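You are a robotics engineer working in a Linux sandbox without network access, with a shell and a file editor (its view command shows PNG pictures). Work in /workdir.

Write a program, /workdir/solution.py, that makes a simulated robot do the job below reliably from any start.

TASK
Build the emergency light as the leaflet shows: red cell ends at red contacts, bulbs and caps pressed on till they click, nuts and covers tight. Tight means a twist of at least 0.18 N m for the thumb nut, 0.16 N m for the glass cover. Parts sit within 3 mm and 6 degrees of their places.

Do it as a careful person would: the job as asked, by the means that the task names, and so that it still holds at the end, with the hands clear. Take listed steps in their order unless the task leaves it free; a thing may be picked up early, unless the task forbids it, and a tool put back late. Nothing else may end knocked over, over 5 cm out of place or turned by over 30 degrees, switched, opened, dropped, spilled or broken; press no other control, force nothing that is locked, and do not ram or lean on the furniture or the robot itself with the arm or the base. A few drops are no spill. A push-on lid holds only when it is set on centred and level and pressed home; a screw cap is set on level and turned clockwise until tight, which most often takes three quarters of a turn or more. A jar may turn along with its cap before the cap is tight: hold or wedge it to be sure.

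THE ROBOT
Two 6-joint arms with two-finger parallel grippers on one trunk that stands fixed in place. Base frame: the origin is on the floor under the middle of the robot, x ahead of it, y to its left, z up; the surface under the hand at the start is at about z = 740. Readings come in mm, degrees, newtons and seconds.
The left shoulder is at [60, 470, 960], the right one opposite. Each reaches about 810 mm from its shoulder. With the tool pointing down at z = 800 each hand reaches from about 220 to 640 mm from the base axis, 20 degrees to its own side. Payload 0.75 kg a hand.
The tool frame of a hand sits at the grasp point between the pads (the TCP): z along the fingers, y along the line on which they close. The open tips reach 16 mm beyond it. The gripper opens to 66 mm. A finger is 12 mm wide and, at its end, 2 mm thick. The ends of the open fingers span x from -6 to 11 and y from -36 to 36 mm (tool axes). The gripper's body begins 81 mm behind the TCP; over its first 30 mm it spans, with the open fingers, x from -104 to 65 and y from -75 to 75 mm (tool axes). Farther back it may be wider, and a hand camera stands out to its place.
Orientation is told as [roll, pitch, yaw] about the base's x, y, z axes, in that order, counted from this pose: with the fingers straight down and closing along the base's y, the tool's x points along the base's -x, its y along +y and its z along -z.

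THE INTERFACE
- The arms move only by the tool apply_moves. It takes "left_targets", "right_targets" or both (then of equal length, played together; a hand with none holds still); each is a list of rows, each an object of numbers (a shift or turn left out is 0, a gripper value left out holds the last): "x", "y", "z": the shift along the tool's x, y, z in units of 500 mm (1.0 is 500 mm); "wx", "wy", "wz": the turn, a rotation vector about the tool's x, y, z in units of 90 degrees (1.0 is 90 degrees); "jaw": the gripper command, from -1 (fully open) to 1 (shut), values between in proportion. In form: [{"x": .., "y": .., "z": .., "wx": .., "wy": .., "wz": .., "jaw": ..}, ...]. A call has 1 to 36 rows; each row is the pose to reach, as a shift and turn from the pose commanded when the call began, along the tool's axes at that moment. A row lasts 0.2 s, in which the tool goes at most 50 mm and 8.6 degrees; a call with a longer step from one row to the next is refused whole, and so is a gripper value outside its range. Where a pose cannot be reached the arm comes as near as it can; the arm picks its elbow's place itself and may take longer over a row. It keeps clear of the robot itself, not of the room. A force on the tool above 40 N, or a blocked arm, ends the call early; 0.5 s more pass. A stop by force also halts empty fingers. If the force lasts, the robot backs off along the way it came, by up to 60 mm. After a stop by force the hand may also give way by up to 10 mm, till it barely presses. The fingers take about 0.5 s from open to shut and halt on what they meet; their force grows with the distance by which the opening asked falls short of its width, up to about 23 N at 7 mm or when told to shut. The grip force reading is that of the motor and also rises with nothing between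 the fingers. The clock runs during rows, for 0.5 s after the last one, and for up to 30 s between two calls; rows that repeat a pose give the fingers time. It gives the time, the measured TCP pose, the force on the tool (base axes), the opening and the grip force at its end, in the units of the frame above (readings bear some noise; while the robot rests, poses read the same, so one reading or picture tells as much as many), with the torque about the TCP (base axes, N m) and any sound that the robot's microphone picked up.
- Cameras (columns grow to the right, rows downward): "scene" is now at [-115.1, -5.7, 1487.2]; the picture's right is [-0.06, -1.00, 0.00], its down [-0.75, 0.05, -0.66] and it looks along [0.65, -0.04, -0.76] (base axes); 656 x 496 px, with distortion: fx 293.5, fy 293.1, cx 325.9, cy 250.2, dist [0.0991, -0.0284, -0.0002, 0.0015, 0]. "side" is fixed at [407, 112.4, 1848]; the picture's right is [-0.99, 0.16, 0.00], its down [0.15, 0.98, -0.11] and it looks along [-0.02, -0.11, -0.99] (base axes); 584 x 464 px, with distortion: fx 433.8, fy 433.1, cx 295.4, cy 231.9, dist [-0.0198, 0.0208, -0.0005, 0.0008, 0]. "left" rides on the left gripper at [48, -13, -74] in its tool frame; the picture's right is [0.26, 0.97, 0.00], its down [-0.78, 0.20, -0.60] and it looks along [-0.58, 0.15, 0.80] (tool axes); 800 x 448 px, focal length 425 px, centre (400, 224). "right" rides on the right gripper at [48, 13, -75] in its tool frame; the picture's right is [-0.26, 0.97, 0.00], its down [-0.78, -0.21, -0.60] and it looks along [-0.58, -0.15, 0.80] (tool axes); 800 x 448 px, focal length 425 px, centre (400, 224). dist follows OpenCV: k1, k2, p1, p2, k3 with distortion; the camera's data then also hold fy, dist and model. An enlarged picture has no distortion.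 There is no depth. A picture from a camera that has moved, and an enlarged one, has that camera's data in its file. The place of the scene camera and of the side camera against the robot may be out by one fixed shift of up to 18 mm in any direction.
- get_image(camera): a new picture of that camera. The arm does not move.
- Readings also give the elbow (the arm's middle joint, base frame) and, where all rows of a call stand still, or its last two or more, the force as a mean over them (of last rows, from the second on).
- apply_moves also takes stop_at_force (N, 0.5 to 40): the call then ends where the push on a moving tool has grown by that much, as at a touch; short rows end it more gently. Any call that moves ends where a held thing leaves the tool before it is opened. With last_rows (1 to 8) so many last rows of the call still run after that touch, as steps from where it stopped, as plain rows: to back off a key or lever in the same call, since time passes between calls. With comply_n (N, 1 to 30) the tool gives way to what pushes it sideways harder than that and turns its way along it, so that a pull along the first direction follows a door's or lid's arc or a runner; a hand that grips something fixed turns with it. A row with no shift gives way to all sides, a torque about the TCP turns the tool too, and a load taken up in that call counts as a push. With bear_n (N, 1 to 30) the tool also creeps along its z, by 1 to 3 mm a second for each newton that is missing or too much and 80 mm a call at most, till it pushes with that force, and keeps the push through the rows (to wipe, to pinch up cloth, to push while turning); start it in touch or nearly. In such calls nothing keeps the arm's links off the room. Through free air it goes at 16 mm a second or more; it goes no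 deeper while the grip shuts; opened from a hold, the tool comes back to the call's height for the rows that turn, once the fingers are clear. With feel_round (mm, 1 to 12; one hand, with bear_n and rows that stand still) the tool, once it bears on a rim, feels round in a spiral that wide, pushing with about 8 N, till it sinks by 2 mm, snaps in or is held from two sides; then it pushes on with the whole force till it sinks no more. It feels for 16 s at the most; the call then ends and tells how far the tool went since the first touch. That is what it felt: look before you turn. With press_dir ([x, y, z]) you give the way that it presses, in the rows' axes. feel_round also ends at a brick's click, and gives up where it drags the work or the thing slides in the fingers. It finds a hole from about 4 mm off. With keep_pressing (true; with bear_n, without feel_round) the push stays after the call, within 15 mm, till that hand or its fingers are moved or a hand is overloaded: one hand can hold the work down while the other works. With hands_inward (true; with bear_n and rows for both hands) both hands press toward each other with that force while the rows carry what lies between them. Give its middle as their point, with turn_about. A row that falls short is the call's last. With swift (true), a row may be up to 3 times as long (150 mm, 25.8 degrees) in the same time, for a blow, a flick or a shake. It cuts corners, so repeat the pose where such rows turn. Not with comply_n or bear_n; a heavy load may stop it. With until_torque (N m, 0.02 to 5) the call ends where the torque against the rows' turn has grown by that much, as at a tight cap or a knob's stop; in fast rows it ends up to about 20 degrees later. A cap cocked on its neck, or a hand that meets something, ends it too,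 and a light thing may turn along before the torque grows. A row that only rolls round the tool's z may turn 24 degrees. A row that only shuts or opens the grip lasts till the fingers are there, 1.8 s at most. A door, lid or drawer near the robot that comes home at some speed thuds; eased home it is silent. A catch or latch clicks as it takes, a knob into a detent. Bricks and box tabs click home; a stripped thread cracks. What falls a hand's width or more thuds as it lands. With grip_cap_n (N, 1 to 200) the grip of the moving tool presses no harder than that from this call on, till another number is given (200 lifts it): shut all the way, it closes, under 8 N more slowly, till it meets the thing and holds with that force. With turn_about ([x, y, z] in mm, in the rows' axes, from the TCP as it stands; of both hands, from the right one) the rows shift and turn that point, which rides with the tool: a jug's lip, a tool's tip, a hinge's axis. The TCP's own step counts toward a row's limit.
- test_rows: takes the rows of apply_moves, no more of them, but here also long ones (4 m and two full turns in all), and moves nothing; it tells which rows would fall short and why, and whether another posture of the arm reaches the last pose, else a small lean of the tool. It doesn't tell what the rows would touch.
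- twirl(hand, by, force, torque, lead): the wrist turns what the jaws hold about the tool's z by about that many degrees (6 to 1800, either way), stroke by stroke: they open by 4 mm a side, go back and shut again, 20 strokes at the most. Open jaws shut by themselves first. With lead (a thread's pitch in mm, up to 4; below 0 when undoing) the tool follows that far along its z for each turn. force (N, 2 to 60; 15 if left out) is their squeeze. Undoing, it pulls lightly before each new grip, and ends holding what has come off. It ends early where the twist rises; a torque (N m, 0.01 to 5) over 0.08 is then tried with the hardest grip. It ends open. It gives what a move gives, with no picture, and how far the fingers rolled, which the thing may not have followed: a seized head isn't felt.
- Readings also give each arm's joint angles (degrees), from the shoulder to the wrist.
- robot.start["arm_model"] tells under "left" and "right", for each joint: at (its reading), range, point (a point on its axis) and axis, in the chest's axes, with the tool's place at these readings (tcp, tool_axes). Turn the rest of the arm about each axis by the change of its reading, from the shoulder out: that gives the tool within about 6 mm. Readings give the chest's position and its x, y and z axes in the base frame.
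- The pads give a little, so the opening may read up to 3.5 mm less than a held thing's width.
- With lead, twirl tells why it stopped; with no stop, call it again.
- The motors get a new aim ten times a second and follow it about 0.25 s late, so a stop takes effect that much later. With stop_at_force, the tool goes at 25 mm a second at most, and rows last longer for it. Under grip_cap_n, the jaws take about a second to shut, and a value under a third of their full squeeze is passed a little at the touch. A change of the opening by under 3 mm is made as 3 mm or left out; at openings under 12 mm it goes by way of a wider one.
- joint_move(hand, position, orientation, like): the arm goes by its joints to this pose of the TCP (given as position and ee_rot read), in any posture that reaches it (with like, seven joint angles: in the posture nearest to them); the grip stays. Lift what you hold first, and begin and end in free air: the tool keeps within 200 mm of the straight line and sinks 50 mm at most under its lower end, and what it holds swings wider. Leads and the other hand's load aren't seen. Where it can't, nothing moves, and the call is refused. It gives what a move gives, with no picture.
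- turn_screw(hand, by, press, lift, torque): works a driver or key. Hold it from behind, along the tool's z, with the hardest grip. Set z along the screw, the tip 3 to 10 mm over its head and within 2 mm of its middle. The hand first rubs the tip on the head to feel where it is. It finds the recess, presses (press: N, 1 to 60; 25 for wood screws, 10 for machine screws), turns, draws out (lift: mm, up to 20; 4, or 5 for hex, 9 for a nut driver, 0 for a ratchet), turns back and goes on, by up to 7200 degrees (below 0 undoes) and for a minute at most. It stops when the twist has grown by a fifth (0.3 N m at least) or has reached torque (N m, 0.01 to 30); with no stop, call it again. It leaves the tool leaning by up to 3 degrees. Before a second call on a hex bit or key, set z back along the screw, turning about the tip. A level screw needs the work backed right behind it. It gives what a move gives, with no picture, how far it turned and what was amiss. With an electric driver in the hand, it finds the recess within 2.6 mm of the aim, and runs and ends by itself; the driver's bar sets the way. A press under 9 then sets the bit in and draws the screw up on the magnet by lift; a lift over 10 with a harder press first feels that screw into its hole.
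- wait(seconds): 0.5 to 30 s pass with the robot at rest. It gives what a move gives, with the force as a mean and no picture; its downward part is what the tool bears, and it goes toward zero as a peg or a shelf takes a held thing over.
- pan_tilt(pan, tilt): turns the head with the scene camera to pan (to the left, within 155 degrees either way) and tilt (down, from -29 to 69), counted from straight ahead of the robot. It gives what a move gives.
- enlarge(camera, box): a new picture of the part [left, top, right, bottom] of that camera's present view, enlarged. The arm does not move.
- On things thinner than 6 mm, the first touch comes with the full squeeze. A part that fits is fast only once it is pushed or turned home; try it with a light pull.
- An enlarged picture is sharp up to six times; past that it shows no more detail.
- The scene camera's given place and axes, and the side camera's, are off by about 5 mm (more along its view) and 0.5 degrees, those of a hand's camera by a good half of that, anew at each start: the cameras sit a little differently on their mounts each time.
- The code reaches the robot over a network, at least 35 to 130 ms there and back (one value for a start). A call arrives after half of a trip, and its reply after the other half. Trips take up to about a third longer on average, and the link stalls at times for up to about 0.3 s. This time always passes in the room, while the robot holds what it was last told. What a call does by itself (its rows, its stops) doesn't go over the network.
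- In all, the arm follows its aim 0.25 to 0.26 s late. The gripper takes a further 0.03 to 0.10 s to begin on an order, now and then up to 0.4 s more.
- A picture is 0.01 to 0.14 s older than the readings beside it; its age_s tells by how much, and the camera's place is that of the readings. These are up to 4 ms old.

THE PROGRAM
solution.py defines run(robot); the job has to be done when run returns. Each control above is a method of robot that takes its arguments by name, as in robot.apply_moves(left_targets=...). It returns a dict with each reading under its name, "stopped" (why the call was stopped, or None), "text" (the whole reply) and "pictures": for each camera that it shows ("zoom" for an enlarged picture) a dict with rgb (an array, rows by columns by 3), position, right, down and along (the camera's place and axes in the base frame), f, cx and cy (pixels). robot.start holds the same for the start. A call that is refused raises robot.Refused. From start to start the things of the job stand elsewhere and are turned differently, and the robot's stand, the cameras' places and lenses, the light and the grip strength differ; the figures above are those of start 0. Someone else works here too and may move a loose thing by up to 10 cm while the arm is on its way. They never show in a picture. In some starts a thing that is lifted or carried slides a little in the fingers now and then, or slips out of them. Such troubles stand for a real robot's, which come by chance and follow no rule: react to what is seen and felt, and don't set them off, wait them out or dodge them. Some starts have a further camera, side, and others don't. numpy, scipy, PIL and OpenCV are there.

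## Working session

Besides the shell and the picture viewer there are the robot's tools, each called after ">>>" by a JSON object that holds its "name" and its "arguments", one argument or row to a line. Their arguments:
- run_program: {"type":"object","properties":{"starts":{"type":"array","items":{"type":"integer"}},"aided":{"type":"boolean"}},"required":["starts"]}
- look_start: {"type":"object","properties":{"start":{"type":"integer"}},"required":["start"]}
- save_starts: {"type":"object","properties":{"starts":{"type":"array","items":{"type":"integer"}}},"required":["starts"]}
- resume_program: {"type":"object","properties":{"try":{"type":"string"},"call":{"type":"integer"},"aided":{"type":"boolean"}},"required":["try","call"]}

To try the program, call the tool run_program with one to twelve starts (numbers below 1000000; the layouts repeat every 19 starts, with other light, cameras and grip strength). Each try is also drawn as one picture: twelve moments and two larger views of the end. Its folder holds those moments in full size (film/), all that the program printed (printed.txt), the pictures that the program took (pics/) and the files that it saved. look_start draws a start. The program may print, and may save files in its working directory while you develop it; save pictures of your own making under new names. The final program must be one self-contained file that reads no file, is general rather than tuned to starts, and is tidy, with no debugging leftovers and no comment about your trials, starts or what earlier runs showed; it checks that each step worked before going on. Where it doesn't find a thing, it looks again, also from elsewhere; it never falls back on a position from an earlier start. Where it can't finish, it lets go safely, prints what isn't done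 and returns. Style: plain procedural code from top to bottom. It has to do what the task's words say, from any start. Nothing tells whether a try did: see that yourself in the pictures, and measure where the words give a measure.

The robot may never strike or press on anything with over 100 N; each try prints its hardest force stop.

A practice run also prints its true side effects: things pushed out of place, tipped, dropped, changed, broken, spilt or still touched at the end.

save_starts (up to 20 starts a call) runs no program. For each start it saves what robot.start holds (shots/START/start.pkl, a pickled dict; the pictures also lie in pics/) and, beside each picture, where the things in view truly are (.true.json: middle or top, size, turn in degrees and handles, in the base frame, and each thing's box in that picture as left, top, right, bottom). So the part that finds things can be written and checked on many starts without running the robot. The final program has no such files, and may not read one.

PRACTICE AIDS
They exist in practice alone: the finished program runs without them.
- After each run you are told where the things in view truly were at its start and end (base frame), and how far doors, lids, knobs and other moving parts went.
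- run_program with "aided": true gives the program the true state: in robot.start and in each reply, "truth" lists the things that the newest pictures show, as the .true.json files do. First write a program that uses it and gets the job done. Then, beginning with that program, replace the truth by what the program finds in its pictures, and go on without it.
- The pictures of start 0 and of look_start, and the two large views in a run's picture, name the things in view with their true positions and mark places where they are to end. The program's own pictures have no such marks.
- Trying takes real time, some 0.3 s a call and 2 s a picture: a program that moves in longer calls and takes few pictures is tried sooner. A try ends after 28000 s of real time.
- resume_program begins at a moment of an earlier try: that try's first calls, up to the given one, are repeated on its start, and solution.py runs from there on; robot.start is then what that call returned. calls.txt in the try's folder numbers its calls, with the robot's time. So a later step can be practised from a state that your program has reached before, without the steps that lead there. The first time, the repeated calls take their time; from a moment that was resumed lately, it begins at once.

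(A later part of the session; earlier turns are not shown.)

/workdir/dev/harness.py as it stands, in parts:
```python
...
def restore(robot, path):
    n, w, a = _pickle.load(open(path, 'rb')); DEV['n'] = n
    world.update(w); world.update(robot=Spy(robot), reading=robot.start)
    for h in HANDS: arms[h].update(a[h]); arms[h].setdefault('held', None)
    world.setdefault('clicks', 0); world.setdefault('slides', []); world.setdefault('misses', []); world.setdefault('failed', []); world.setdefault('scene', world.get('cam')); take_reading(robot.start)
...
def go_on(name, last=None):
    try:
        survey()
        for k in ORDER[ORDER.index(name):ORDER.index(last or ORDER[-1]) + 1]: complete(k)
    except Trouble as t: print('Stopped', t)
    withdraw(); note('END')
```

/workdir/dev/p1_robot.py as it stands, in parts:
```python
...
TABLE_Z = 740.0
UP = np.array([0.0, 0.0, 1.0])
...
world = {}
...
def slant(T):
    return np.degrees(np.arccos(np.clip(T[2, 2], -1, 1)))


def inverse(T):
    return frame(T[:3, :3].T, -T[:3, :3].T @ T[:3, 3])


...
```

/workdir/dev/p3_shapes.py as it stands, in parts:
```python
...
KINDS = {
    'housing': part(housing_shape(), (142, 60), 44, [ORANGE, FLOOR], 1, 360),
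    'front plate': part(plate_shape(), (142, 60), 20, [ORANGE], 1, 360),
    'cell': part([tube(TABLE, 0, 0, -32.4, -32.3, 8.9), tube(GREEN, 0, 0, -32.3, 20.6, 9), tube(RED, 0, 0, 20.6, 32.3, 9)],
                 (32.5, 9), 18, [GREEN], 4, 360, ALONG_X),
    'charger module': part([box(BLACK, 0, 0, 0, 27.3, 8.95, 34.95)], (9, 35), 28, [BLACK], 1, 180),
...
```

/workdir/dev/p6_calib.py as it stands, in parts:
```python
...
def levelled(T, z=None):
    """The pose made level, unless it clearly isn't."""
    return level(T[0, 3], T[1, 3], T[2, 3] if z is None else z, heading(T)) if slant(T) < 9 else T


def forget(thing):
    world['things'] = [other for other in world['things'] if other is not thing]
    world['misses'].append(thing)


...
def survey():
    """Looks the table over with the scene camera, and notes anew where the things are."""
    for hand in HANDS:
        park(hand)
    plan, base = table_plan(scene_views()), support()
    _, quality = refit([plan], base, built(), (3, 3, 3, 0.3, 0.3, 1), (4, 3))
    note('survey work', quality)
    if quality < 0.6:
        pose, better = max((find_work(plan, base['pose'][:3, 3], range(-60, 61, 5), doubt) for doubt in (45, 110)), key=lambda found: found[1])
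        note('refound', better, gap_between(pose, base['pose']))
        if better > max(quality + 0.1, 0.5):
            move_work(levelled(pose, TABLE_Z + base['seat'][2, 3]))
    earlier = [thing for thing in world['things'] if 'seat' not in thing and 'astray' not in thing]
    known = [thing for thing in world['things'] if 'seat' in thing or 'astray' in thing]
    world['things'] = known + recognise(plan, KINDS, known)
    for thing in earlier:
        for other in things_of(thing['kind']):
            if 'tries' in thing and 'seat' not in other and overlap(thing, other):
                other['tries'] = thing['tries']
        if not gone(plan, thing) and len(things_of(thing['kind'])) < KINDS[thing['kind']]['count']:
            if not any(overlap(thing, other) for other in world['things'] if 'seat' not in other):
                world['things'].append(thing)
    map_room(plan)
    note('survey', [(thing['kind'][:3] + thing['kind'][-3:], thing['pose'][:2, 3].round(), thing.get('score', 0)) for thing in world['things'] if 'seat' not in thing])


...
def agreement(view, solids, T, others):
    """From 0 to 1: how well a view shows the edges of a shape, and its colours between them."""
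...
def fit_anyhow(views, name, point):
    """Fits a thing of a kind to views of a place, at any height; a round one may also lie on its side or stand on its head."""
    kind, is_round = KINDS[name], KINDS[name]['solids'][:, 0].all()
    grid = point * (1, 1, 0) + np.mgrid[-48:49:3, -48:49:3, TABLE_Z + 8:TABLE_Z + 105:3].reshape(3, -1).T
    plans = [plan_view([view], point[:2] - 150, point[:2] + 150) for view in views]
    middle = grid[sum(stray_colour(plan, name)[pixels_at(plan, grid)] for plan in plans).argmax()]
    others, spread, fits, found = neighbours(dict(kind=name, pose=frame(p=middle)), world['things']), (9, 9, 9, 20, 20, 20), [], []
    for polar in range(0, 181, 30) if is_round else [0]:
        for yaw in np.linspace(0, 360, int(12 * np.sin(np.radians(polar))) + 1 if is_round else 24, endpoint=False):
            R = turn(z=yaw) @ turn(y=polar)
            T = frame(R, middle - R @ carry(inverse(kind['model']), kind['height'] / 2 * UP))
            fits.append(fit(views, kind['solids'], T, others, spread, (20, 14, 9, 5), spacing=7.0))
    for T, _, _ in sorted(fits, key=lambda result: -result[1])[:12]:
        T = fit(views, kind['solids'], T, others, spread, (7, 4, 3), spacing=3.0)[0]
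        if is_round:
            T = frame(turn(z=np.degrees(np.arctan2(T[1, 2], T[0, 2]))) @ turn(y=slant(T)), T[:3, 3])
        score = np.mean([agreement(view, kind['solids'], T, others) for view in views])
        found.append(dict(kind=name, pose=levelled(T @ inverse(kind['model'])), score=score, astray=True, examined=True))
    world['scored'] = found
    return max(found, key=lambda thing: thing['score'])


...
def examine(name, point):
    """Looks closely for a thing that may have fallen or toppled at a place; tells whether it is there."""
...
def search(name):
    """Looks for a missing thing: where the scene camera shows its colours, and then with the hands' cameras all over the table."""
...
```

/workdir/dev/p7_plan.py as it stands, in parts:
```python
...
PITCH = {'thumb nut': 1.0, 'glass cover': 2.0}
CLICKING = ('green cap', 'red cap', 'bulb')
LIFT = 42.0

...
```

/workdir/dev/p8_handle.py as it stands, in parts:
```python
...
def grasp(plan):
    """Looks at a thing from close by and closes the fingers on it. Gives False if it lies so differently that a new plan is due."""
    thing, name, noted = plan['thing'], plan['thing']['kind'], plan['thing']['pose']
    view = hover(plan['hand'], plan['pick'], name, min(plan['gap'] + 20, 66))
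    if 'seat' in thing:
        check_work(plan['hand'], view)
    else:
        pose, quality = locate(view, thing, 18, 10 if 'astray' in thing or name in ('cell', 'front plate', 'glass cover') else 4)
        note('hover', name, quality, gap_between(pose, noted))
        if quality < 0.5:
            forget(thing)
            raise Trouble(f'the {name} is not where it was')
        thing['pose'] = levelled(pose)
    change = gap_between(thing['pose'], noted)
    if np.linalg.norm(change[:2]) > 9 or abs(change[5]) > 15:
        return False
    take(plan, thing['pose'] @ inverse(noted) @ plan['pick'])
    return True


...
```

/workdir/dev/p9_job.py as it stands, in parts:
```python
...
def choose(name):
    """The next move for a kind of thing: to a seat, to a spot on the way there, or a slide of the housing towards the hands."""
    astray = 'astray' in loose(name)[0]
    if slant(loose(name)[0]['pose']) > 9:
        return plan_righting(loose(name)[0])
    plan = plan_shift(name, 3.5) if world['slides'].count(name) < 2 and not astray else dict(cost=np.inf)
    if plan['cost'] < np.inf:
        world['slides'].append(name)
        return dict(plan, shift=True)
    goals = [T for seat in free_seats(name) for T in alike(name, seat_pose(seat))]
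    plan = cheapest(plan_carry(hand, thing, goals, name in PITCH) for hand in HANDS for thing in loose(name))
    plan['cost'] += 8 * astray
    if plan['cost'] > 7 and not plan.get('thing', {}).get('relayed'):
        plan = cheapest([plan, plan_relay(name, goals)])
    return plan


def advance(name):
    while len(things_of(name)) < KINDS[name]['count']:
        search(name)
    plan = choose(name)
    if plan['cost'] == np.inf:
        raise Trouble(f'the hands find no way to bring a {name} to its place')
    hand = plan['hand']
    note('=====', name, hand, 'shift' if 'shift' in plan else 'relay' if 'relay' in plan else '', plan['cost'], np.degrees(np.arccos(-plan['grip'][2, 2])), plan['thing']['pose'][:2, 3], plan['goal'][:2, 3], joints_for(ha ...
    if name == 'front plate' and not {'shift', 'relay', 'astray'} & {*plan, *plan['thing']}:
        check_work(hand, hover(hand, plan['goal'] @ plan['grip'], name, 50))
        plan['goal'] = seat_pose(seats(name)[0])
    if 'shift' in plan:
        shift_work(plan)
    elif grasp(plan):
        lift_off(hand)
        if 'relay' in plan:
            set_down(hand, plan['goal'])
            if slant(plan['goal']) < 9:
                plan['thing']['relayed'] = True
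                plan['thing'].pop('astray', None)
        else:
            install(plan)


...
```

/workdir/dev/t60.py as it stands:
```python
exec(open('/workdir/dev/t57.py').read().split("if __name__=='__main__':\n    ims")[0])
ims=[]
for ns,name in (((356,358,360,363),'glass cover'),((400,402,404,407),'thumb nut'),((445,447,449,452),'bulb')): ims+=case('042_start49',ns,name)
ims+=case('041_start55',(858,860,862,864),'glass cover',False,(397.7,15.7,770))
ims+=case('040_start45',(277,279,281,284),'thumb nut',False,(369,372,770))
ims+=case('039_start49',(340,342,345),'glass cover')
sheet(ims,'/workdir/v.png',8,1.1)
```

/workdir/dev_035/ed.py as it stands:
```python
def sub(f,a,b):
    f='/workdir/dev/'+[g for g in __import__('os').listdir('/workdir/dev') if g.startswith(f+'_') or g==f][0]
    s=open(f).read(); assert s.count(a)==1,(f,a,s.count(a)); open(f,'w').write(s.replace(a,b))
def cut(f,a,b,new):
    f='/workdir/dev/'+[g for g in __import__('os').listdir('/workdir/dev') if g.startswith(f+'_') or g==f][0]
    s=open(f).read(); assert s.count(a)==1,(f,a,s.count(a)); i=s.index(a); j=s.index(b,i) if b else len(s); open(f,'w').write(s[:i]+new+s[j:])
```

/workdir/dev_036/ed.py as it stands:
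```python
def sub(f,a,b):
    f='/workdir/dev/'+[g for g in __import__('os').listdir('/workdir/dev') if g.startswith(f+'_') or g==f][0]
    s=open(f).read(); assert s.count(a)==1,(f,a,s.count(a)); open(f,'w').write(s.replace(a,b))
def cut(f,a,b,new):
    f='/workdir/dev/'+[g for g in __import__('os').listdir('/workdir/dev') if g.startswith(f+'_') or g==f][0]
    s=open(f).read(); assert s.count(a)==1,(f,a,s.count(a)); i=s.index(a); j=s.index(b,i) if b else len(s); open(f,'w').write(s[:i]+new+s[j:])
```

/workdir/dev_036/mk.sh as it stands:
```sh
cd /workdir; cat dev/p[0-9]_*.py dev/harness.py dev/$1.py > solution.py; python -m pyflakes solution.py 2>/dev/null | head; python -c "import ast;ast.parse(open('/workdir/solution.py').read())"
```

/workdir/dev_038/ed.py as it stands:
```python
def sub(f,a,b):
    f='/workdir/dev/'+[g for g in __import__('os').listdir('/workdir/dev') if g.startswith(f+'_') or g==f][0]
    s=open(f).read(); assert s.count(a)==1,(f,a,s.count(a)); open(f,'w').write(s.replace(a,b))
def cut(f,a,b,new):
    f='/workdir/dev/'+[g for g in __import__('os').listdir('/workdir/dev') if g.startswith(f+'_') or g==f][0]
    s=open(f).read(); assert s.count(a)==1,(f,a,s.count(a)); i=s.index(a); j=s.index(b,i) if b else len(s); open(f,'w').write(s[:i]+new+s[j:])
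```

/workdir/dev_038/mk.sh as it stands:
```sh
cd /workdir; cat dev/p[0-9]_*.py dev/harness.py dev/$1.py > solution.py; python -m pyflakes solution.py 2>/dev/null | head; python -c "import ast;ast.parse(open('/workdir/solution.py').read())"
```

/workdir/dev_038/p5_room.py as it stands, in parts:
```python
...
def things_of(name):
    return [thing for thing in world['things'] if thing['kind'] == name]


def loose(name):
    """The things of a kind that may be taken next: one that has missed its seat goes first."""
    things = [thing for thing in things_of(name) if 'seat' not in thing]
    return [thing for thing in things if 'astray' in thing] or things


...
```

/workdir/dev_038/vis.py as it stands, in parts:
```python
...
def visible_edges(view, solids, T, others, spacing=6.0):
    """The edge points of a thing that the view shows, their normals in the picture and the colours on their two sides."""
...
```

View /workdir/v.png

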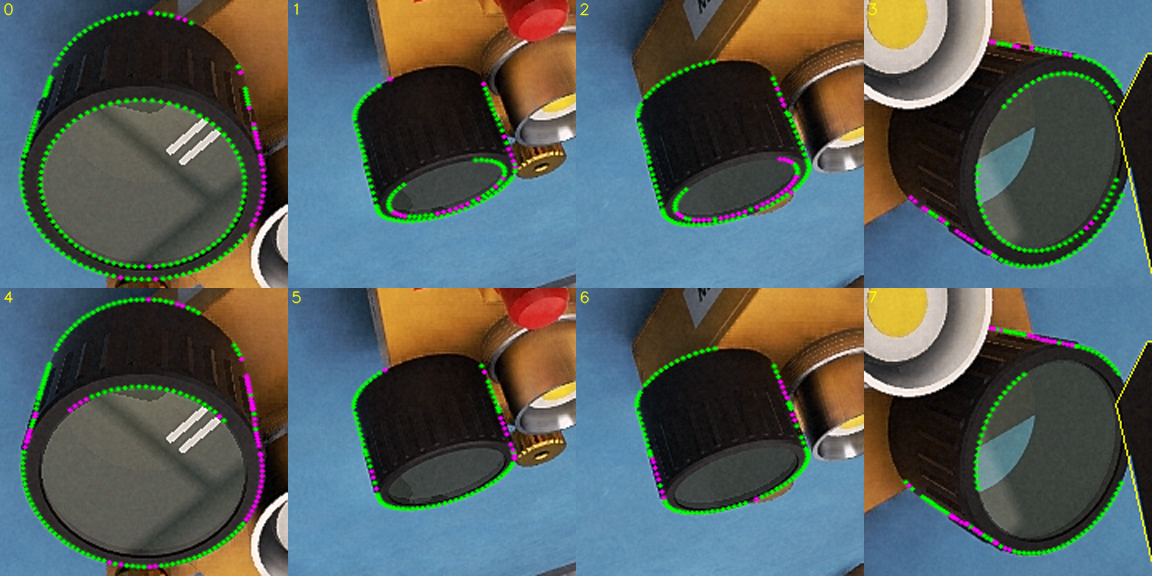

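```bash
cd /workdir; export OMP_NUM_THREADS=1; python - <<'E'
exec(open('/workdir/dev/ed.py').read())
sub('p6','''        score = np.mean([agreement(view, kind['solids'], T, others) for view in views])
        found.append(dict(kind=name, pose=levelled(T @ inverse(kind['model'])), score=score, astray=True, examined=True))
    world['scored'] = found
    return max(found, key=lambda thing: thing['score'])
''','''        scores = [agreement(view, kind['solids'], T, others) for view in views]
        evidence = np.sqrt([len(visible_edges(view, kind['solids'], T, others)[0]) for view in views]) @ scores
        found.append((evidence, np.mean(scores), levelled(T @ inverse(kind['model']))))
    world['scored'] = [dict(kind=name, pose=p, score=e / 10) for e, s, p in found]
    _, score, pose = max(found, key=lambda result: result[0])
    return dict(kind=name, pose=pose, score=score, examined=True, astray=slant(pose) > 9 or pose[2, 3] > TABLE_Z + 8)
''')
sub('p5',"return [thing for thing in things if 'astray' in thing] or things","return [thing for thing in things if thing.get('astray')] or things")
sub('p6',"""if 'seat' not in thing and 'astray' not in thing]
    known = [thing for thing in world['things'] if 'seat' in thing or 'astray' in thing]""","""if 'seat' not in thing and not thing.get('astray')]
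    known = [thing for thing in world['things'] if 'seat' in thing or thing.get('astray')]""")
sub('p8',"10 if 'astray' in thing or","10 if thing.get('astray') or")
sub('p9',"astray = 'astray' in loose(name)[0]","astray = bool(loose(name)[0].get('astray'))")
sub('p9',"""    if name == 'front plate' and not {'shift', 'relay', 'astray'} & {*plan, *plan['thing']}:""","""    if name == 'front plate' and not ('shift' in plan or 'relay' in plan or plan['thing'].get('astray')):""")
sub('p9',"""                plan['thing']['relayed'] = True
                plan['thing'].pop('astray', None)
""","""                plan['thing'].update(relayed=True, astray=False)
""")
sub('p9',"""def advance(name):
    while len(things_of(name)) < KINDS[name]['count']:
        search(name)
""","""def muster(name):
    \"\"\"Makes sure that all things of a kind are found. One that has fitted the survey badly may be toppled, and gets a closer look.\"\"\"
    for thing in loose(name):
        if name in TOPPLING and thing['score'] < 0.8 and not thing.get('examined'):
            forget(thing)
            examine(name, thing['pose'][:3, 3] + 20 * UP)
    while len(things_of(name)) < KINDS[name]['count']:
        search(name)


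def advance(name):
    muster(name)
""")
sub('p7',"LIFT = 42.0","TOPPLING = CLICKING + tuple(PITCH)\nLIFT = 42.0")
E
python dev/t60.py | grep -A2 start
cat > dev/e23.py <<'E'
def run(robot):
    restore(robot, '/workdir/runs/042_start49/state_end.pkl'); go_on('thumb nut')
E
sh dev/mk.sh e23
```

```text
042_start49 glass cover 6.1s
   2.48 [ 368.6 -441.4  762.2] [ 0.02  0.02 -1.  ]
   1.46 [ 370.9 -441.6  761.7] [0. 0. 1.]
--
042_start49 thumb nut 3.9s
   0.97 [349.  240.5 752.3] [ 0.07  0.03 -1.  ]
   0.70 [349.2 240.1 752.6] [-0.06  0.25 -0.97]
--
042_start49 bulb 3.2s
   1.68 [ 350.2 -241.2  755.8] [ 0.02 -0.04 -1.  ]
   1.07 [ 350.5 -241.7  755.9] [0. 0. 1.]
--
041_start55 glass cover 11.1s
   2.73 [376.8  16.6 807.4] [0. 0. 1.]
   2.39 [377.   16.6 807.7] [-0.  0. -1.]
--
040_start45 thumb nut 4.3s
   0.76 [379.4 378.2 751.6] [-0.63 -0.77 -0.01]
   0.53 [379.2 377.5 751.3] [-0.71 -0.66  0.25]
--
039_start49 glass cover 4.7s
   1.63 [ 367.8 -418.4  770.8] [ 1.   -0.    0.03]
   1.43 [ 368.  -418.2  770.8] [-1.    0.   -0.03]
```

>>> {"name": "resume_program", "arguments": {
  "try": "042_start49",
  "call": 456
}}

```text
start 49: the program ran to its end; ended at 3187 s after 840 calls; force stops 0; side effects: none; picture: runs/043_start49/film.png
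truly, at the start (base frame, mm): emergency light housing middle [464.0, -49.0, 770.0], turned -90.0 degrees; battery cell middle [508.0, 414.0, 749.0], turned -96.0 degrees; battery cell middle [663.0, 239.0, 749.0], turned -125.0 degrees; battery cell middle [503.0, 197.0, 754.0], turned -10.0 degrees; battery cell middle [496.0, 156.0, 754.0], turned -10.0 degrees; charger module middle [610.0, 128.0, 754.0], turned -9.0 degrees; mains terminal middle [375.0, 163.0, 749.0], turned -147.0 degrees; surge module middle [405.0, 338.0, 752.0], turned -163.0 degrees; front plate middle [288.0, -35.0, 765.0], turned -83.0 degrees; spot reflector middle [616.0, -9.0, 757.0], turned -104.0 degrees; spot reflector middle [606.0, -380.0, 757.0], turned -85.0 degrees; thumb nut middle [320.0, 159.0, 752.0], turned 45.0 degrees; spot bulb middle [427.0, -229.0, 753.0], turned -154.0 degrees; glass cover middle [528.0, -319.0, 760.0], turned -11.0 degrees; thumb nut middle [266.0, 264.0, 752.0], turned -52.0 degrees; spot bulb middle [430.0, -319.0, 753.0], turned 68.0 degrees
truly, at the end (base frame, mm): emergency light housing middle [431.0, -4.0, 770.0], turned -91.0 degrees; front plate middle [431.0, -5.0, 797.0], turned -91.0 degrees; spot reflector middle [616.0, -9.0, 757.0], turned -104.0 degrees; spot reflector middle [606.0, -380.0, 757.0], turned -85.0 degrees; thumb nut middle [399.0, 188.0, 752.0], turned -164.0 degrees; spot bulb middle [349.0, -239.0, 753.0], turned 120.0 degrees; glass cover middle [367.0, -441.0, 760.0], turned 124.0 degrees; thumb nut middle [469.0, 89.0, 800.0], turned 26.0 degrees; spot bulb middle [430.0, -319.0, 753.0], turned 68.0 degrees; glass cover middle [468.0, -438.0, 760.0], turned 138.0 degrees; button cap middle [383.0, -329.0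, 748.0], turned -93.0 degrees; pilot cap middle [311.0, -298.0, 748.0], turned -99.0 degrees
Trying again: the left hand has no proper hold of the thumb nut.
Trying again: a thumb nut is not in sight.
Trying again: a thumb nut is not in sight.
Trying again: a thumb nut is not in sight.
Trying again: a thumb nut is not in sight.
Trying again: a thumb nut is not in sight.
Trying again: a thumb nut is not in sight.
Stopped a thumb nut is not in sight
```

```bash
cd /workdir; export OMP_NUM_THREADS=1; grep -v "stroke\|work 0\|route" runs/043_start49/notes.txt | cut -c1-170 | head -64
```

```text
459 t915 survey ((glaver [467.0 -441.0] 0.97) (bululb [429.0 -321.0] 0.92) (glaver [366.0 -444.0] 0.67) (bululb [350.0 -242.0] 0.62) (reftor [604.0 -384.0] 0.93) (thunut 
468 t940 examined thumb nut [351.0 239.5 760.0] 0.47 [348.5 239.6 764.6] 176.27
468 t940 ===== thumb nut left relay 15.68 136.00 [348.5 239.6] [369.6 174.0] [64.0 41.3 103.7 -63.2 57.2 138.2]
470 t976 hover thumb nut 0.65 [0.2 0.1 -0.3 -0.0 0.0 -0.0]
474 t981 closed 25.20 25.60 [1.1 0.5 -0.4 -0.0 -0.1 -0.0] 32.90
476 t983 in hand 0.90 [0.2 0.6 -0.7 0.3 0.7 0.3] 25.20 4 0.00 0
479 t988 in hand 0.79 [0.2 -0.0 -0.7 0.1 0.4 0.1] 25.20 4 0.66 0
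481 t991 down [0.3 -0.1 0.6 -0.5 -0.4 0.2]
484 t995 ===== thumb nut left relay 3.59 48.00 [369.9 173.9] [400.0 190.0] [24.5 55.5 72.6 33.0 86.6 -140.1]
488 t1010 hover thumb nut 0.77 [0.6 5.2 2.4 -0.0 0.0 -1.9]
493 t1016 closed 24.20 25.60 [0.2 -0.7 0.6 -0.1 0.2 0.0] 32.90
495 t1018 in hand 0.79 [-0.4 -0.2 1.2 0.2 0.7 -0.2] 24.20 8 0.00 0
497 t1024 in hand 0.75 [0.2 -0.1 -0.6 -0.1 0.3 0.1] 24.20 16 0.70 0
499 t1027 down [0.9 -0.6 0.6 -0.1 -0.1 0.0]
502 t1031 ===== thumb nut left  1.15 0.00 [267.3 262.7] [433.5 125.4] [44.0 41.3 76.0 -3.4 62.8 -2.8]
505 t1036 hover thumb nut 0.79 [-1.3 0.6 -0.2 0.0 0.0 -0.0]
511 t1044 closed 24.70 25.60 [0.2 -0.4 -2.3 -0.0 -0.1 0.2] 32.90
513 t1045 in hand 0.85 [-0.0 0.0 -0.5 0.3 0.2 -0.0] 24.70 4 0.00 0
518 t1051 in 0 [-0.2 0.6 17.0 0.2 -0.1 -0.2] [0.4 -0.5 7.0 0.1 -0.0 -0.2] [-1.9 0.8 7.8]
526 t1064 TROUBLE the left hand has no proper hold of the thumb nut
533 t1073 survey ((glaver [467.0 -441.0] 0.97) (bululb [429.0 -321.0] 0.94) (glaver [366.0 -444.0] 0.67) (bululb [349.0 -242.0] 0.63) (reftor [604.0 -383.0] 0.94) (reftor
537 t1087 search [460.0 0.0 740.0] 18
545 t1107 examined thumb nut [444.7 102.6 770.0] 0.09 [476.5 58.2 799.2] 148.62
549 t1124 search [460.0 190.0 740.0] 18
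557 t1143 examined thumb nut [466.8 45.6 770.0] 0.14 [470.1 86.7 822.5] 175.02
562 t1164 search [460.0 -380.0 740.0] 18
566 t1175 search [460.0 -190.0 740.0] 18
574 t1199 examined thumb nut [476.6 -40.6 770.0] 0.00 [482.6 -13.6 751.0] 0.00
578 t1209 search [640.0 -380.0 740.0] 18
583 t1224 search [640.0 0.0 740.0] 18
587 t1233 search [280.0 0.0 740.0] 18
592 t1248 search [280.0 -190.0 740.0] 18
596 t1260 search [280.0 -380.0 740.0] 18
601 t1273 search [280.0 570.0 740.0] 18
605 t1284 search [280.0 380.0 740.0] 18
609 t1295 search [280.0 190.0 740.0] 18
617 t1313 examined thumb nut [377.1 106.1 770.0] 0.11 [399.4 106.4 749.2] 88.95
621 t1329 search [460.0 380.0 740.0] 18
625 t1338 search [460.0 570.0 740.0] 18
630 t1351 search [640.0 -190.0 740.0] 18
635 t1364 search [640.0 190.0 740.0] 18
639 t1371 search [640.0 380.0 740.0] 18
643 t1380 search [640.0 570.0 740.0] 18
643 t1380 TROUBLE a thumb nut is not in sight
647 t1384 survey ((glaver [467.0 -441.0] 0.97) (bululb [429.0 -321.0] 0.94) (glaver [366.0 -444.0] 0.67) (bululb [349.0 -242.0] 0.65) (thunut [400.0 186.0] 0.93) (reftor 
651 t1399 search [460.0 0.0 740.0] 18
659 t1418 examined thumb nut [423.4 97.3 770.0] 0.09 [439.1 93.4 773.7] 62.08
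663 t1435 search [460.0 190.0 740.0] 18
671 t1459 examined thumb nut [470.5 44.5 770.0] 0.11 [467.4 60.6 785.0] 61.92
676 t1480 search [460.0 -380.0 740.0] 18
680 t1491 search [460.0 -190.0 740.0] 18
688 t1511 examined thumb nut [475.2 -41.6 770.0] 0.01 [472.1 -11.2 755.0] 91.85
692 t1522 search [640.0 -380.0 740.0] 18
697 t1539 search [280.0 0.0 740.0] 18
701 t1547 search [640.0 0.0 740.0] 18
706 t1563 search [280.0 -190.0 740.0] 18
710 t1575 search [280.0 -380.0 740.0] 18
715 t1588 search [280.0 570.0 740.0] 18
719 t1599 search [280.0 380.0 740.0] 18
723 t1610 search [280.0 190.0 740.0] 18
727 t1620 search [460.0 380.0 740.0] 18
731 t1630 search [460.0 570.0 740.0] 18
736 t1642 search [640.0 -190.0 740.0] 18
741 t1656 search [640.0 190.0 740.0] 18
```

```bash
cd /workdir && sh dev/mk.sh full && wc -l solution.py dev/p*.py && cat dev/mk.sh && cat dev/ed.py && cat dev/nt.sh && cat dev/sh.py
```

```text
  2119 solution.py
   326 dev/p1_robot.py
   231 dev/p2_vision.py
    71 dev/p3_shapes.py
   166 dev/p4_find.py
   145 dev/p5_room.py
   290 dev/p6_calib.py
   272 dev/p7_plan.py
   391 dev/p8_handle.py
   162 dev/p9_job.py
     7 dev/pv.py
  4180 total
cd /workdir; cat dev/p[0-9]_*.py dev/harness.py dev/$1.py > solution.py; python -m pyflakes solution.py 2>/dev/null | head; python -c "import ast;ast.parse(open('/workdir/solution.py').read())"
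def sub(f,a,b):
    f='/workdir/dev/'+[g for g in __import__('os').listdir('/workdir/dev') if g.startswith(f+'_') or g==f][0]
    s=open(f).read(); assert s.count(a)==1,(f,a,s.count(a)); open(f,'w').write(s.replace(a,b))
def cut(f,a,b,new):
    f='/workdir/dev/'+[g for g in __import__('os').listdir('/workdir/dev') if g.startswith(f+'_') or g==f][0]
    s=open(f).read(); assert s.count(a)==1,(f,a,s.count(a)); i=s.index(a); j=s.index(b,i) if b else len(s); open(f,'w').write(s[:i]+new+s[j:])
# compact notes: sh dev/nt.sh RUNDIR [from to]
awk -v a=${2:-0} -v b=${3:-99999} '$1>=a && $1<=b' /workdir/runs/$1/notes.txt | grep -v ' sight \|in hand 0.[5-9]\|work 0.[7-9]\|route\|hover .* 0.[6-9]\|closed\|CHECK\|misfits\|survey\|stroke' | cut -d' ' -f1,3- | cut -c1-150
import sys; sys.path.insert(0,'/workdir/dev')
from dv import *
run=sys.argv[1]; ns=[int(a) for a in sys.argv[2:] if a.isdigit()]
fs=sorted(glob.glob(f'/workdir/runs/{run}/p*.pkl')); ps=[load(f) for f in fs if (int(f[-8:-4]) in ns if len(ns)!=2 else ns[0]<=int(f[-8:-4])<=ns[1])]
sheet([p['rgb'] for p in ps],'/workdir/v.png',2 if len(ps)<=6 else 3,1. if len(ps)<=4 else .8 if len(ps)<=6 else .6,[p['file'][-8:-4]+p['cam'] for p in ps])
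```

```bash
cd /workdir && cat dev/p8*.py
```

```text
# ---------------------------------------------------------------- taking and placing

# Heights of a thing's foot over its seat: where it is clear of all, where it meets its guides, and where it comes to rest.
HEIGHTS = {'cell': (48, 15.6, 0), 'surge module': (48, 4, 0), 'mains terminal': (48, 4, 0), 'charger module': (48, 4, 0),
           'front plate': (35, 16, 0), 'thumb nut': (35, 12, 6), 'green cap': (30, 6, 1), 'red cap': (30, 6, 1),
           'bulb': (40, 7, 1.5), 'reflector': (42, 10, 0), 'glass cover': (50, 10, 5)}
TIGHT = {'thumb nut': 0.18, 'glass cover': 0.16}
# How far a thing may seem to lie beside or above its seat, and how much of its edges has to show there.
LEEWAY = {'cell': (4, 4, 0.8), 'front plate': (15, 5.5, 0.6), 'reflector': (2.5, 2, 0.65)}
# Ways in which a thing may have moved in the fingers: millimetres across the camera's view, and degrees of swing.
SLIPS = [(across, 0) for across in (0, -3.5, 3.5, -7, 7)] + [(across, swing) for swing in (9, -9, 18, -18, 27, -27) for across in (0, -4, 4)]


def locate(view, thing, doubt, rise):
    """Fits a thing that stands so many millimetres beside and above its noted place, at most; gives its pose and the share of edges found."""
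    kind, others = KINDS[thing['kind']], neighbours(thing, world['things'])
    sightline = thing['pose'][:3, 3] + 0.7 * kind['height'] * UP - view['T'][:3, 3]
    reach = doubt * view['f'] / np.linalg.norm(sightline)
    yaws = (0,) if not kind['fold'] else (-7, 0, 7, 180) if thing['kind'] == 'cell' else (-4, 0, 4)
    tries = [shift_search(view, kind['solids'], T @ kind['model'], others, reach, reach / 16) for T in turned(thing['pose'], yaws)]
    guess, fits = max(tries, key=lambda found: found[0])[1], []
    for depth in (0, -0.5, 0.5, -1, 1):
        start = shifted(guess, depth * rise * sightline / np.linalg.norm(sightline))
        T, quality, _ = fit([dict(view, plain=0.6)], kind['solids'], start, others, (8, 8, 0.4 * rise, 0.5, 0.5, 8), (12, 8, 5, 3))
        fits.append((T @ inverse(kind['model']), quality))
    return max(fits, key=lambda found: found[1] - 0.18 * abs(found[0][2, 3] - thing['pose'][2, 3]) / rise)


def held_pose(hand):
    return tool(hand) @ arms[hand]['grip']


def holding(hand):
    """The opening of the fingers tells whether the thing is still between them."""
    return -5 < opening(hand) - arms[hand]['plan']['width'] < 3


def check_hold(hand):
    if not holding(hand):
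        raise Trouble(f"the {hand} hand has no proper hold of the {arms[hand]['held']['kind']}")


def grain(view):
    """The directions of the edges in a view, whichever of their sides is the brighter."""
    smooth = cv2.GaussianBlur(view['tint'], (0, 0), 1.2)
    dx, dy = (cv2.Sobel(smooth, cv2.CV_32F, *order, scale=0.125) for order in ((1, 0), (0, 1)))
    return np.stack([(dx * dx - dy * dy).sum(2), (2 * dx * dy).sum(2)], -1) / ((dx * dx + dy * dy).sum(2, keepdims=True) + 0.001)


def imprint(view, thing):
    """The grain of a held thing alone, without a border of 12 pixels."""
    solids, T = body(thing)
    own, fingers = np.zeros((2,) + view['rgb'].shape[:2], np.uint8)
    cv2.fillConvexPoly(own, cv2.convexHull(project(view, carry(T, outline(solids, (0, 0, 0), 5)[0])).astype(np.int32)), 1)
    for hull in view['blind']:
        cv2.fillConvexPoly(fingers, hull.astype(np.int32), 1)
    return (grain(view) * (cv2.dilate(own, np.ones((7, 7))) > cv2.dilate(fingers, np.ones((9, 9))))[..., None])[12:-12, 12:-12]


def resemblance(view, earlier):
    """How well a view repeats an earlier imprint, and how many pixels from where it was."""
    if earlier is None:
        return 0.0, 0
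    match = cv2.matchTemplate(grain(view), earlier, cv2.TM_CCORR) / max(np.sum(earlier ** 2), 50)
    return match.max(), np.abs(np.array(np.unravel_index(match.argmax(), match.shape)) - 12).max()


def check_grip(hand, view):
    """Fits the held thing to a view of the hand's camera, and notes how it sits in the fingers; it may have slid or swung in them.

    Gives the share of its edges that were found.
    """
    check_hold(hand)
    arm, thing, fits = arms[hand], arms[hand]['held'], []
    thing['pose'], model = held_pose(hand), KINDS[thing['kind']]['model']
    likeness, offset = resemblance(view, arm['imprint'])
    if likeness > 0.7 and offset < 2:
        return likeness
    near = dict(view, T=camera_mount(hand), plain=0.6)
    others = [(solids, inverse(tool(hand)) @ T) for solids, T in neighbours(thing, world['things'])]
    spread, reaches = ((3, 2, 3, 3, 5, 3), (30, 20, 12, 8, 5, 3)) if reach_of(thing) > 100 else ((3, 1.5, 3, 1.5, 2.5, 1.5), (12, 8, 5, 3))
    narrow = likeness > 0.7 or thing['kind'].endswith('cap') and overlap(thing, support())
    for across, swing in SLIPS[:1] if narrow else SLIPS:
        for depth in (0,) if narrow else (0, -4, 4, 8):
            moved = frame(turn(y=swing), PAD + turn(y=-30) @ (across, 0, depth)) @ frame(p=-PAD)
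            T, quality, _ = fit([near], body(thing)[0], moved @ arm['grip'] @ model, others, spread, reaches, spacing=3.0)
            change = gap_between(frame(p=-PAD) @ T @ inverse(arm['grip'] @ model) @ frame(p=PAD), np.eye(4))
            fits.append((quality - 0.02 * np.linalg.norm(change[:3]) - 0.004 * np.linalg.norm(change[3:]), quality, T @ inverse(model)))
        score, quality, grip = max(fits, key=lambda found: found[0])
        if score > 0.78 - 0.003 * len(fits):
            break
    note('in hand', quality, gap_between(grip, arm['grip']), opening(hand), len(fits), likeness, offset)
    if quality > 0.55:
        arm['grip'] = grip
    thing['pose'] = held_pose(hand)
    arm['imprint'] = imprint(view, thing) if quality > 0.65 else None
    return quality


def swing_of(hand):
    """By how many degrees the held thing has turned in the fingers."""
    return np.linalg.norm(turn_of(arms[hand]['grip'][:3, :3] @ arms[hand]['plan']['grip'][:3, :3]))


def check_work(hand, view):
    """Fits the housing, or the plate once it covers the housing, to a hand's view. It may have turned under the hand."""
    base = support()
    prior = levelled(base['pose'], TABLE_Z + base['seat'][2, 3])
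    pose, quality = refit([view], base, world['things'], (6, 6, 2, 0.6, 0.6, 3), (16, 10, 6, 3), prior=prior)
    if quality < 0.6:
        pose, quality = max((pose, quality), find_work(view, tool(hand)[:3, 3], range(-20, 21, 4), 50), key=lambda found: found[1])
    note('work', quality, gap_between(pose, base['pose']))
    if quality < 0.45:
        raise Trouble('the housing is not where it was')
    move_work(pose)


def look_at_work(hand):
    """One picture tells both where the housing is and how the thing sits in the fingers."""
    view = hand_view(hand)
    check_grip(hand, view)
    if swing_of(hand) > (7 if arms[hand]['held']['kind'] in PITCH else 20):
        raise Trouble(f"the {arms[hand]['held']['kind']} has turned in the fingers")
    if arms[hand]['held']['kind'] != 'front plate':
        check_work(hand, view)


def rise(hand, height=LIFT):
    slide(hand, within_reach(hand, shifted(tool(hand), height * UP)))


def feel_ground(hand, T, z):
    """Lowers the open fingers past a pose till they stand on the ground; gives by how much it lies above the height z."""
    slide(hand, shifted(T, -8.5 * UP), stride=5, free=False)
    above = carry(tool(hand), finger_skin(opening(hand)))[:, 2].min() - z
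    note('ground', above, np.array(world['reading'][hand + '_wrist_force']))
    relax(hand)
    return above


def take(plan, T):
    """Lowers the open fingers round a thing and closes them on it."""
    hand, thing, name = plan['hand'], plan['thing'], plan['thing']['kind']
    above = shifted(T, (KINDS[name]['height'] - GRIP_HEIGHT[name] + 12) * UP)
    slide(hand, above, plan['gap'])
    settle(hand, above, 2.0, 2)
    if name.endswith('cap') and slant(thing['pose']) < 9:
        T = shifted(T, feel_ground(hand, T, thing['pose'][2, 3]) * UP)
    slide(hand, T)
    settle(hand, T, 1.8, 2)
    miss = gap_between(tool(hand), T)
    if np.linalg.norm(miss[:3]) > 5:
        raise Trouble(f'the fingers do not get round the {name}')
    set_jaws(hand, 0)
    note('closed', opening(hand), plan['width'], miss, world['reading'][hand + '_gripper_force'])
    grip = frame(p=(inverse(tool(hand)) @ T)[:3, 3] * (1, 0, 1)) @ inverse(plan['grip'])
    arms[hand].update(held=thing, grip=grip, plan=plan, imprint=None, origin=levelled(tool(hand) @ grip, thing['pose'][2, 3]))
    check_hold(hand)


def hover(hand, T, name, gap):
    """Brings a hand over the pose that it is to take up, and gives its view."""
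    make_way(hand)
    go(hand, hover_over(T, name), gap)
    return hand_view(hand)


def grasp(plan):
    """Looks at a thing from close by and closes the fingers on it. Gives False if it lies so differently that a new plan is due."""
    thing, name, noted = plan['thing'], plan['thing']['kind'], plan['thing']['pose']
    view = hover(plan['hand'], plan['pick'], name, min(plan['gap'] + 20, 66))
    if 'seat' in thing:
        check_work(plan['hand'], view)
    else:
        pose, quality = locate(view, thing, 18, 10 if thing.get('astray') or name in ('cell', 'front plate', 'glass cover') else 4)
        note('hover', name, quality, gap_between(pose, noted))
        if quality < 0.5:
            forget(thing)
            raise Trouble(f'the {name} is not where it was')
        thing['pose'] = levelled(pose)
    change = gap_between(thing['pose'], noted)
    if np.linalg.norm(change[:2]) > 9 or abs(change[5]) > 15:
        return False
    take(plan, thing['pose'] @ inverse(noted) @ plan['pick'])
    return True


def lift_off(hand):
    """Lifts the held thing; one that lies under the edge of the robot's platform is drawn out first."""
    arm = arms[hand]
    outward = np.array([overhang(arm['held']), 0, 0])
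    if outward.any():
        rise(hand, 10)
        slide(hand, shifted(tool(hand), outward))
        arm['origin'] = shifted(arm['origin'], outward)
    rise(hand)
    askew = check_grip(hand, hand_view(hand)) < 0.4 or swing_of(hand) > (7 if arm['held']['kind'] in PITCH else 12)
    if askew and 'relay' not in arm['plan']:
        raise Trouble(f"the {arm['held']['kind']} has turned in the fingers")


def release(hand):
    """Opens the fingers a little and lifts them off the thing."""
    arm = arms[hand]
    thing, arm['held'] = arm['held'], None
    thing['pose'] = tool(hand) @ arm['grip']
    relax(hand)
    set_jaws(hand, min(max(arm['plan']['width'], opening(hand)) + 7, 66))
    rise(hand, KINDS[thing['kind']]['height'] - GRIP_HEIGHT[thing['kind']] + 30)


def carry_to(hand, pose, **options):
    slide(hand, pose @ inverse(arms[hand]['grip']), **options)


def set_down(hand, pose):
    """Sets the held thing down on the table, or where it came from."""
    thing = arms[hand]['held']
    go(hand, within_reach(hand, shifted(pose, 35 * UP) @ inverse(arms[hand]['grip'])))
    check_grip(hand, hand_view(hand))
    carry_to(hand, shifted(pose, 7 * UP))
    carry_to(hand, shifted(pose, -1.5 * UP), stride=5, free=False)
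    note('down', gap_between(held_pose(hand), pose))
    release(hand)
    thing['pose'] = levelled(thing['pose'], pose[2, 3])


def seated(hand, seat):
    """Whether the held thing is down in its seat. A module, whose height is gauged afterwards, gets more benefit of the doubt with each try."""
    thing = arms[hand]['held']
    miss = gap_between(held_pose(hand), seat_pose(seat, HEIGHTS[thing['kind']][2]))
    return miss[2] < 2.2 + 0.3 * min(thing['tries'], 4) * (thing['kind'] in POCKETS) and np.linalg.norm(miss[:2]) < 5


def press_home(hand, clicks):
    """Presses the held cap or bulb down, harder each time, till there is one more click than so many; tells whether it came."""
    q, start = joints(hand), tool(hand)
    for force in (7, 12, 17, 22)[:4 if arms[hand]['held']['kind'] == 'bulb' else 3]:
        if world['clicks'] == clicks and np.linalg.norm(gap_between(tool(hand), start)[:3]) < 5:
            bear_down(hand, q, arms[hand]['grip'][:3, 3], force)
            note('press', force, gap_between(tool(hand), start)[:3], np.array(world['reading'][hand + '_wrist_force']), world['clicks'] > clicks)
    return world['clicks'] > clicks


def set_in(hand, seat):
    """Lowers the held thing into its seat. If it stops on an edge, it is lifted and aimed anew, a little farther aside each time.

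    A thing that cannot slip off a narrow peg also feels its way.
    """
    thing, name, clicks = arms[hand]['held'], arms[hand]['held']['kind'], world['clicks']
    clear, entry, rest = HEIGHTS[name]
    go(hand, seat_pose(seat, clear) @ inverse(arms[hand]['grip']))
    look_at_work(hand)
    settle(hand, seat_pose(seat, clear - 5) @ inverse(arms[hand]['grip']), 4.0, 1)
    carry_to(hand, seat_pose(seat, entry + 5))
    inward = (SHOULDER[hand] - seat_pose(seat)[:3, 3]) @ seat_pose(seat)[:3, :3] * (1, 1, 0)
    for attempt in range(12):
        look_at_work(hand)
        tries = thing['tries'] = thing.get('tries', -1) + 1
        aside = 0.7 * (tries % 12) ** 0.5 * turn(z=137.5 * (tries - 1))
        aim = shifted(seat, (0.5 * np.eye(3) + aside) @ inward / np.linalg.norm(inward))
        settle(hand, seat_pose(aim, entry + 3) @ inverse(arms[hand]['grip']), 1.7 if attempt == 0 else 1.0, 2)
        before = gap_between(held_pose(hand), seat_pose(seat))
        carry_to(hand, seat_pose(aim, rest - 2.5), stride=5, free=False)
        note('in', attempt, before, gap_between(held_pose(hand), seat_pose(seat)), np.array(world['reading'][hand + '_wrist_force']))
        if attempt % 3 == 2 and reach_of(thing) > 14 and not seated(hand, seat):
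            play(hand, [arms[hand]['aim']] * 3, bear_n=6, feel_round=4, press_dir=(-tool(hand)[2, :3]).tolist())
            note('felt', gap_between(held_pose(hand), seat_pose(seat)))
        if world['clicks'] > clicks and name in CLICKING or seated(hand, seat) and (name not in CLICKING or press_home(hand, clicks)):
            return
        relax(hand)
        carry_to(hand, seat_pose(seat, max(entry, gap_between(held_pose(hand), seat_pose(seat))[2]) + 5))
    raise Trouble(f'the {name} does not go into its place')


def twist(hand):
    """The clockwise torque that the wrist keeps up, from three readings."""
    readings = [world['reading']] + [ask('wait', seconds=0.5) for _ in range(2)]
    return np.mean([reading[hand + '_torque'][2] for reading in readings])


def roll_left(hand):
    return 160 + SIDE[hand] * arms[hand]['aim'][5]


def grip_anew(hand, thing, back):
    """Opens the fingers, rolls them back and closes them again on the axis of a nut or cover."""
    set_jaws(hand, min(arms[hand]['plan']['width'] + 12, 66))
    roll(hand, -back, 23)
    check_work(hand, hand_view(hand))
    pose = seat_pose(thing['seat'], thing['thread'])
    settle(hand, level(*pose[:3, 3], heading(held_pose(hand))) @ inverse(arms[hand]['grip']), 2.0, 2)
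    set_jaws(hand, 0)
    check_hold(hand)


def tighten(hand, wanted):
    """Turns on by small steps till the wrist keeps up that torque; gives the most that it was.

    The fingers may slip over a facet of the grip before they find their best hold on the next one.
    """
    twists = [0.0]
    while twists[-1] < wanted and len(twists) < 13 and roll_left(hand) > 0 and opening(hand) > arms[hand]['plan']['width'] - 2.5:
        roll(hand, 5 if twists[-1] < 0.15 else 3, 5)
        twists.append(twist(hand))
    note('twists', np.array(twists) * 100, opening(hand))
    return max(twists)


def spin(hand, thing):
    """One stroke down the thread, slow near its end. It ends where the twist grows: at the thread's end, or at a jam, which is undone."""
    before, pitch = joints(hand)[5], PITCH[thing['kind']]
    by, step = (roll_left(hand), 18) if thing['thread'] > pitch + 0.5 else (min(roll_left(hand), 210), 6)
    stiff = roll(hand, by, step, pitch * by / 360, until_torque=0.1)['stopped'] or world['reading'][hand + '_torque'][2] > 0.13
    thing['thread'] = max(thing['thread'] - pitch * abs(joints(hand)[5] - before) / 360, 0)
    note('stroke', joints(hand)[5], thing['thread'], gap_between(held_pose(hand), seat_pose(thing['seat']))[:5], world['reading'][hand + '_torque'][2], bool(stiff))
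    check_hold(hand)
    thing['snug'] = bool(stiff) and thing['thread'] < 1.8
    if stiff:
        relax(hand)
    if stiff and not thing['snug']:
        back = min(320 - roll_left(hand), 180)
        roll(hand, -back, 18)
        thing['thread'] += pitch * back / 360


def screw_on(hand, thing):
    """Turns the held nut or cover down its thread stroke by stroke, till the wrist's torque shows that it is tight."""
    name = thing['kind']
    relax(hand)
    for stroke in range(int(1.2 * HEIGHTS[name][2] / PITCH[name]) + 10):
        if thing['snug']:
            grip_anew(hand, thing, max(130 - roll_left(hand), 10))
            most = tighten(hand, TIGHT[name] + 0.1)
            thing.update(fast=most > TIGHT[name] + 0.06, snug=most > 0.13)
            if thing['fast']:
                return
        else:
            if stroke:
                grip_anew(hand, thing, 320 - roll_left(hand))
            spin(hand, thing)
    if not thing['snug']:
        del thing['seat']
    raise Trouble(f'the {name} does not get tight')


def unseat(thing, pose, why):
    """Notes that a thing has missed its seat, so that it is taken up again."""
    del thing['seat']
    thing.update(pose=levelled(pose), astray=True, relayed=False)
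    raise Trouble(f"the {thing['kind']} {why}")


def gauge(thing):
    """Sets the fingertips on the top of a thing in its seat; gives by how much the top stands too high."""
    hand, T = plan_touch(thing, 14)
    on_thing = inverse(thing['pose']) @ T
    check_work(hand, hover(hand, T, thing['kind'], 50))
    T = thing['pose'] @ on_thing
    slide(hand, shifted(T, 14 * UP), 14)
    slide(hand, shifted(T, 7 * UP))
    settle(hand, shifted(T, 6 * UP), 1.3, 3)
    slide(hand, shifted(T, -2.5 * UP), stride=4, free=False)
    note('touch', hand, np.degrees(np.arccos(-T[2, 2])), gap_between(tool(hand), T), np.array(world['reading'][hand + '_wrist_force']))
    height = tool(hand)[2, 3] - T[2, 3]
    rise(hand, 30)
    return height


def check_seat(hand, thing, view):
    """Looks whether a thing sits in its place; if it doesn't, gives the pose in which it seems to lie."""
    if thing is not support():
        check_work(hand, view)
    pose, quality = locate(view, thing, 6, 10)
    miss, (beside, above, share) = gap_between(pose, thing['pose']), LEEWAY[thing['kind']]
    note('seen', thing['kind'], quality, miss)
    thing['sure'] = quality > share and np.linalg.norm(miss[:2]) < beside and miss[2] < above and np.linalg.norm(miss[3:]) < 4
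    return pose


def shift_work(plan):
    """Slides the housing over the table."""
    hand = plan['hand']
    if grasp(plan):
        tow(hand, shifted(tool(hand), (plan['goal'] - held_pose(hand))[:3, 3] * (1, 1, 0)))
        note('towed', gap_between(held_pose(hand), plan['goal']))
        release(hand)
        move_work(levelled(support()['pose'], TABLE_Z + support()['seat'][2, 3]))
        check_work(hand, hand_view(hand))
```

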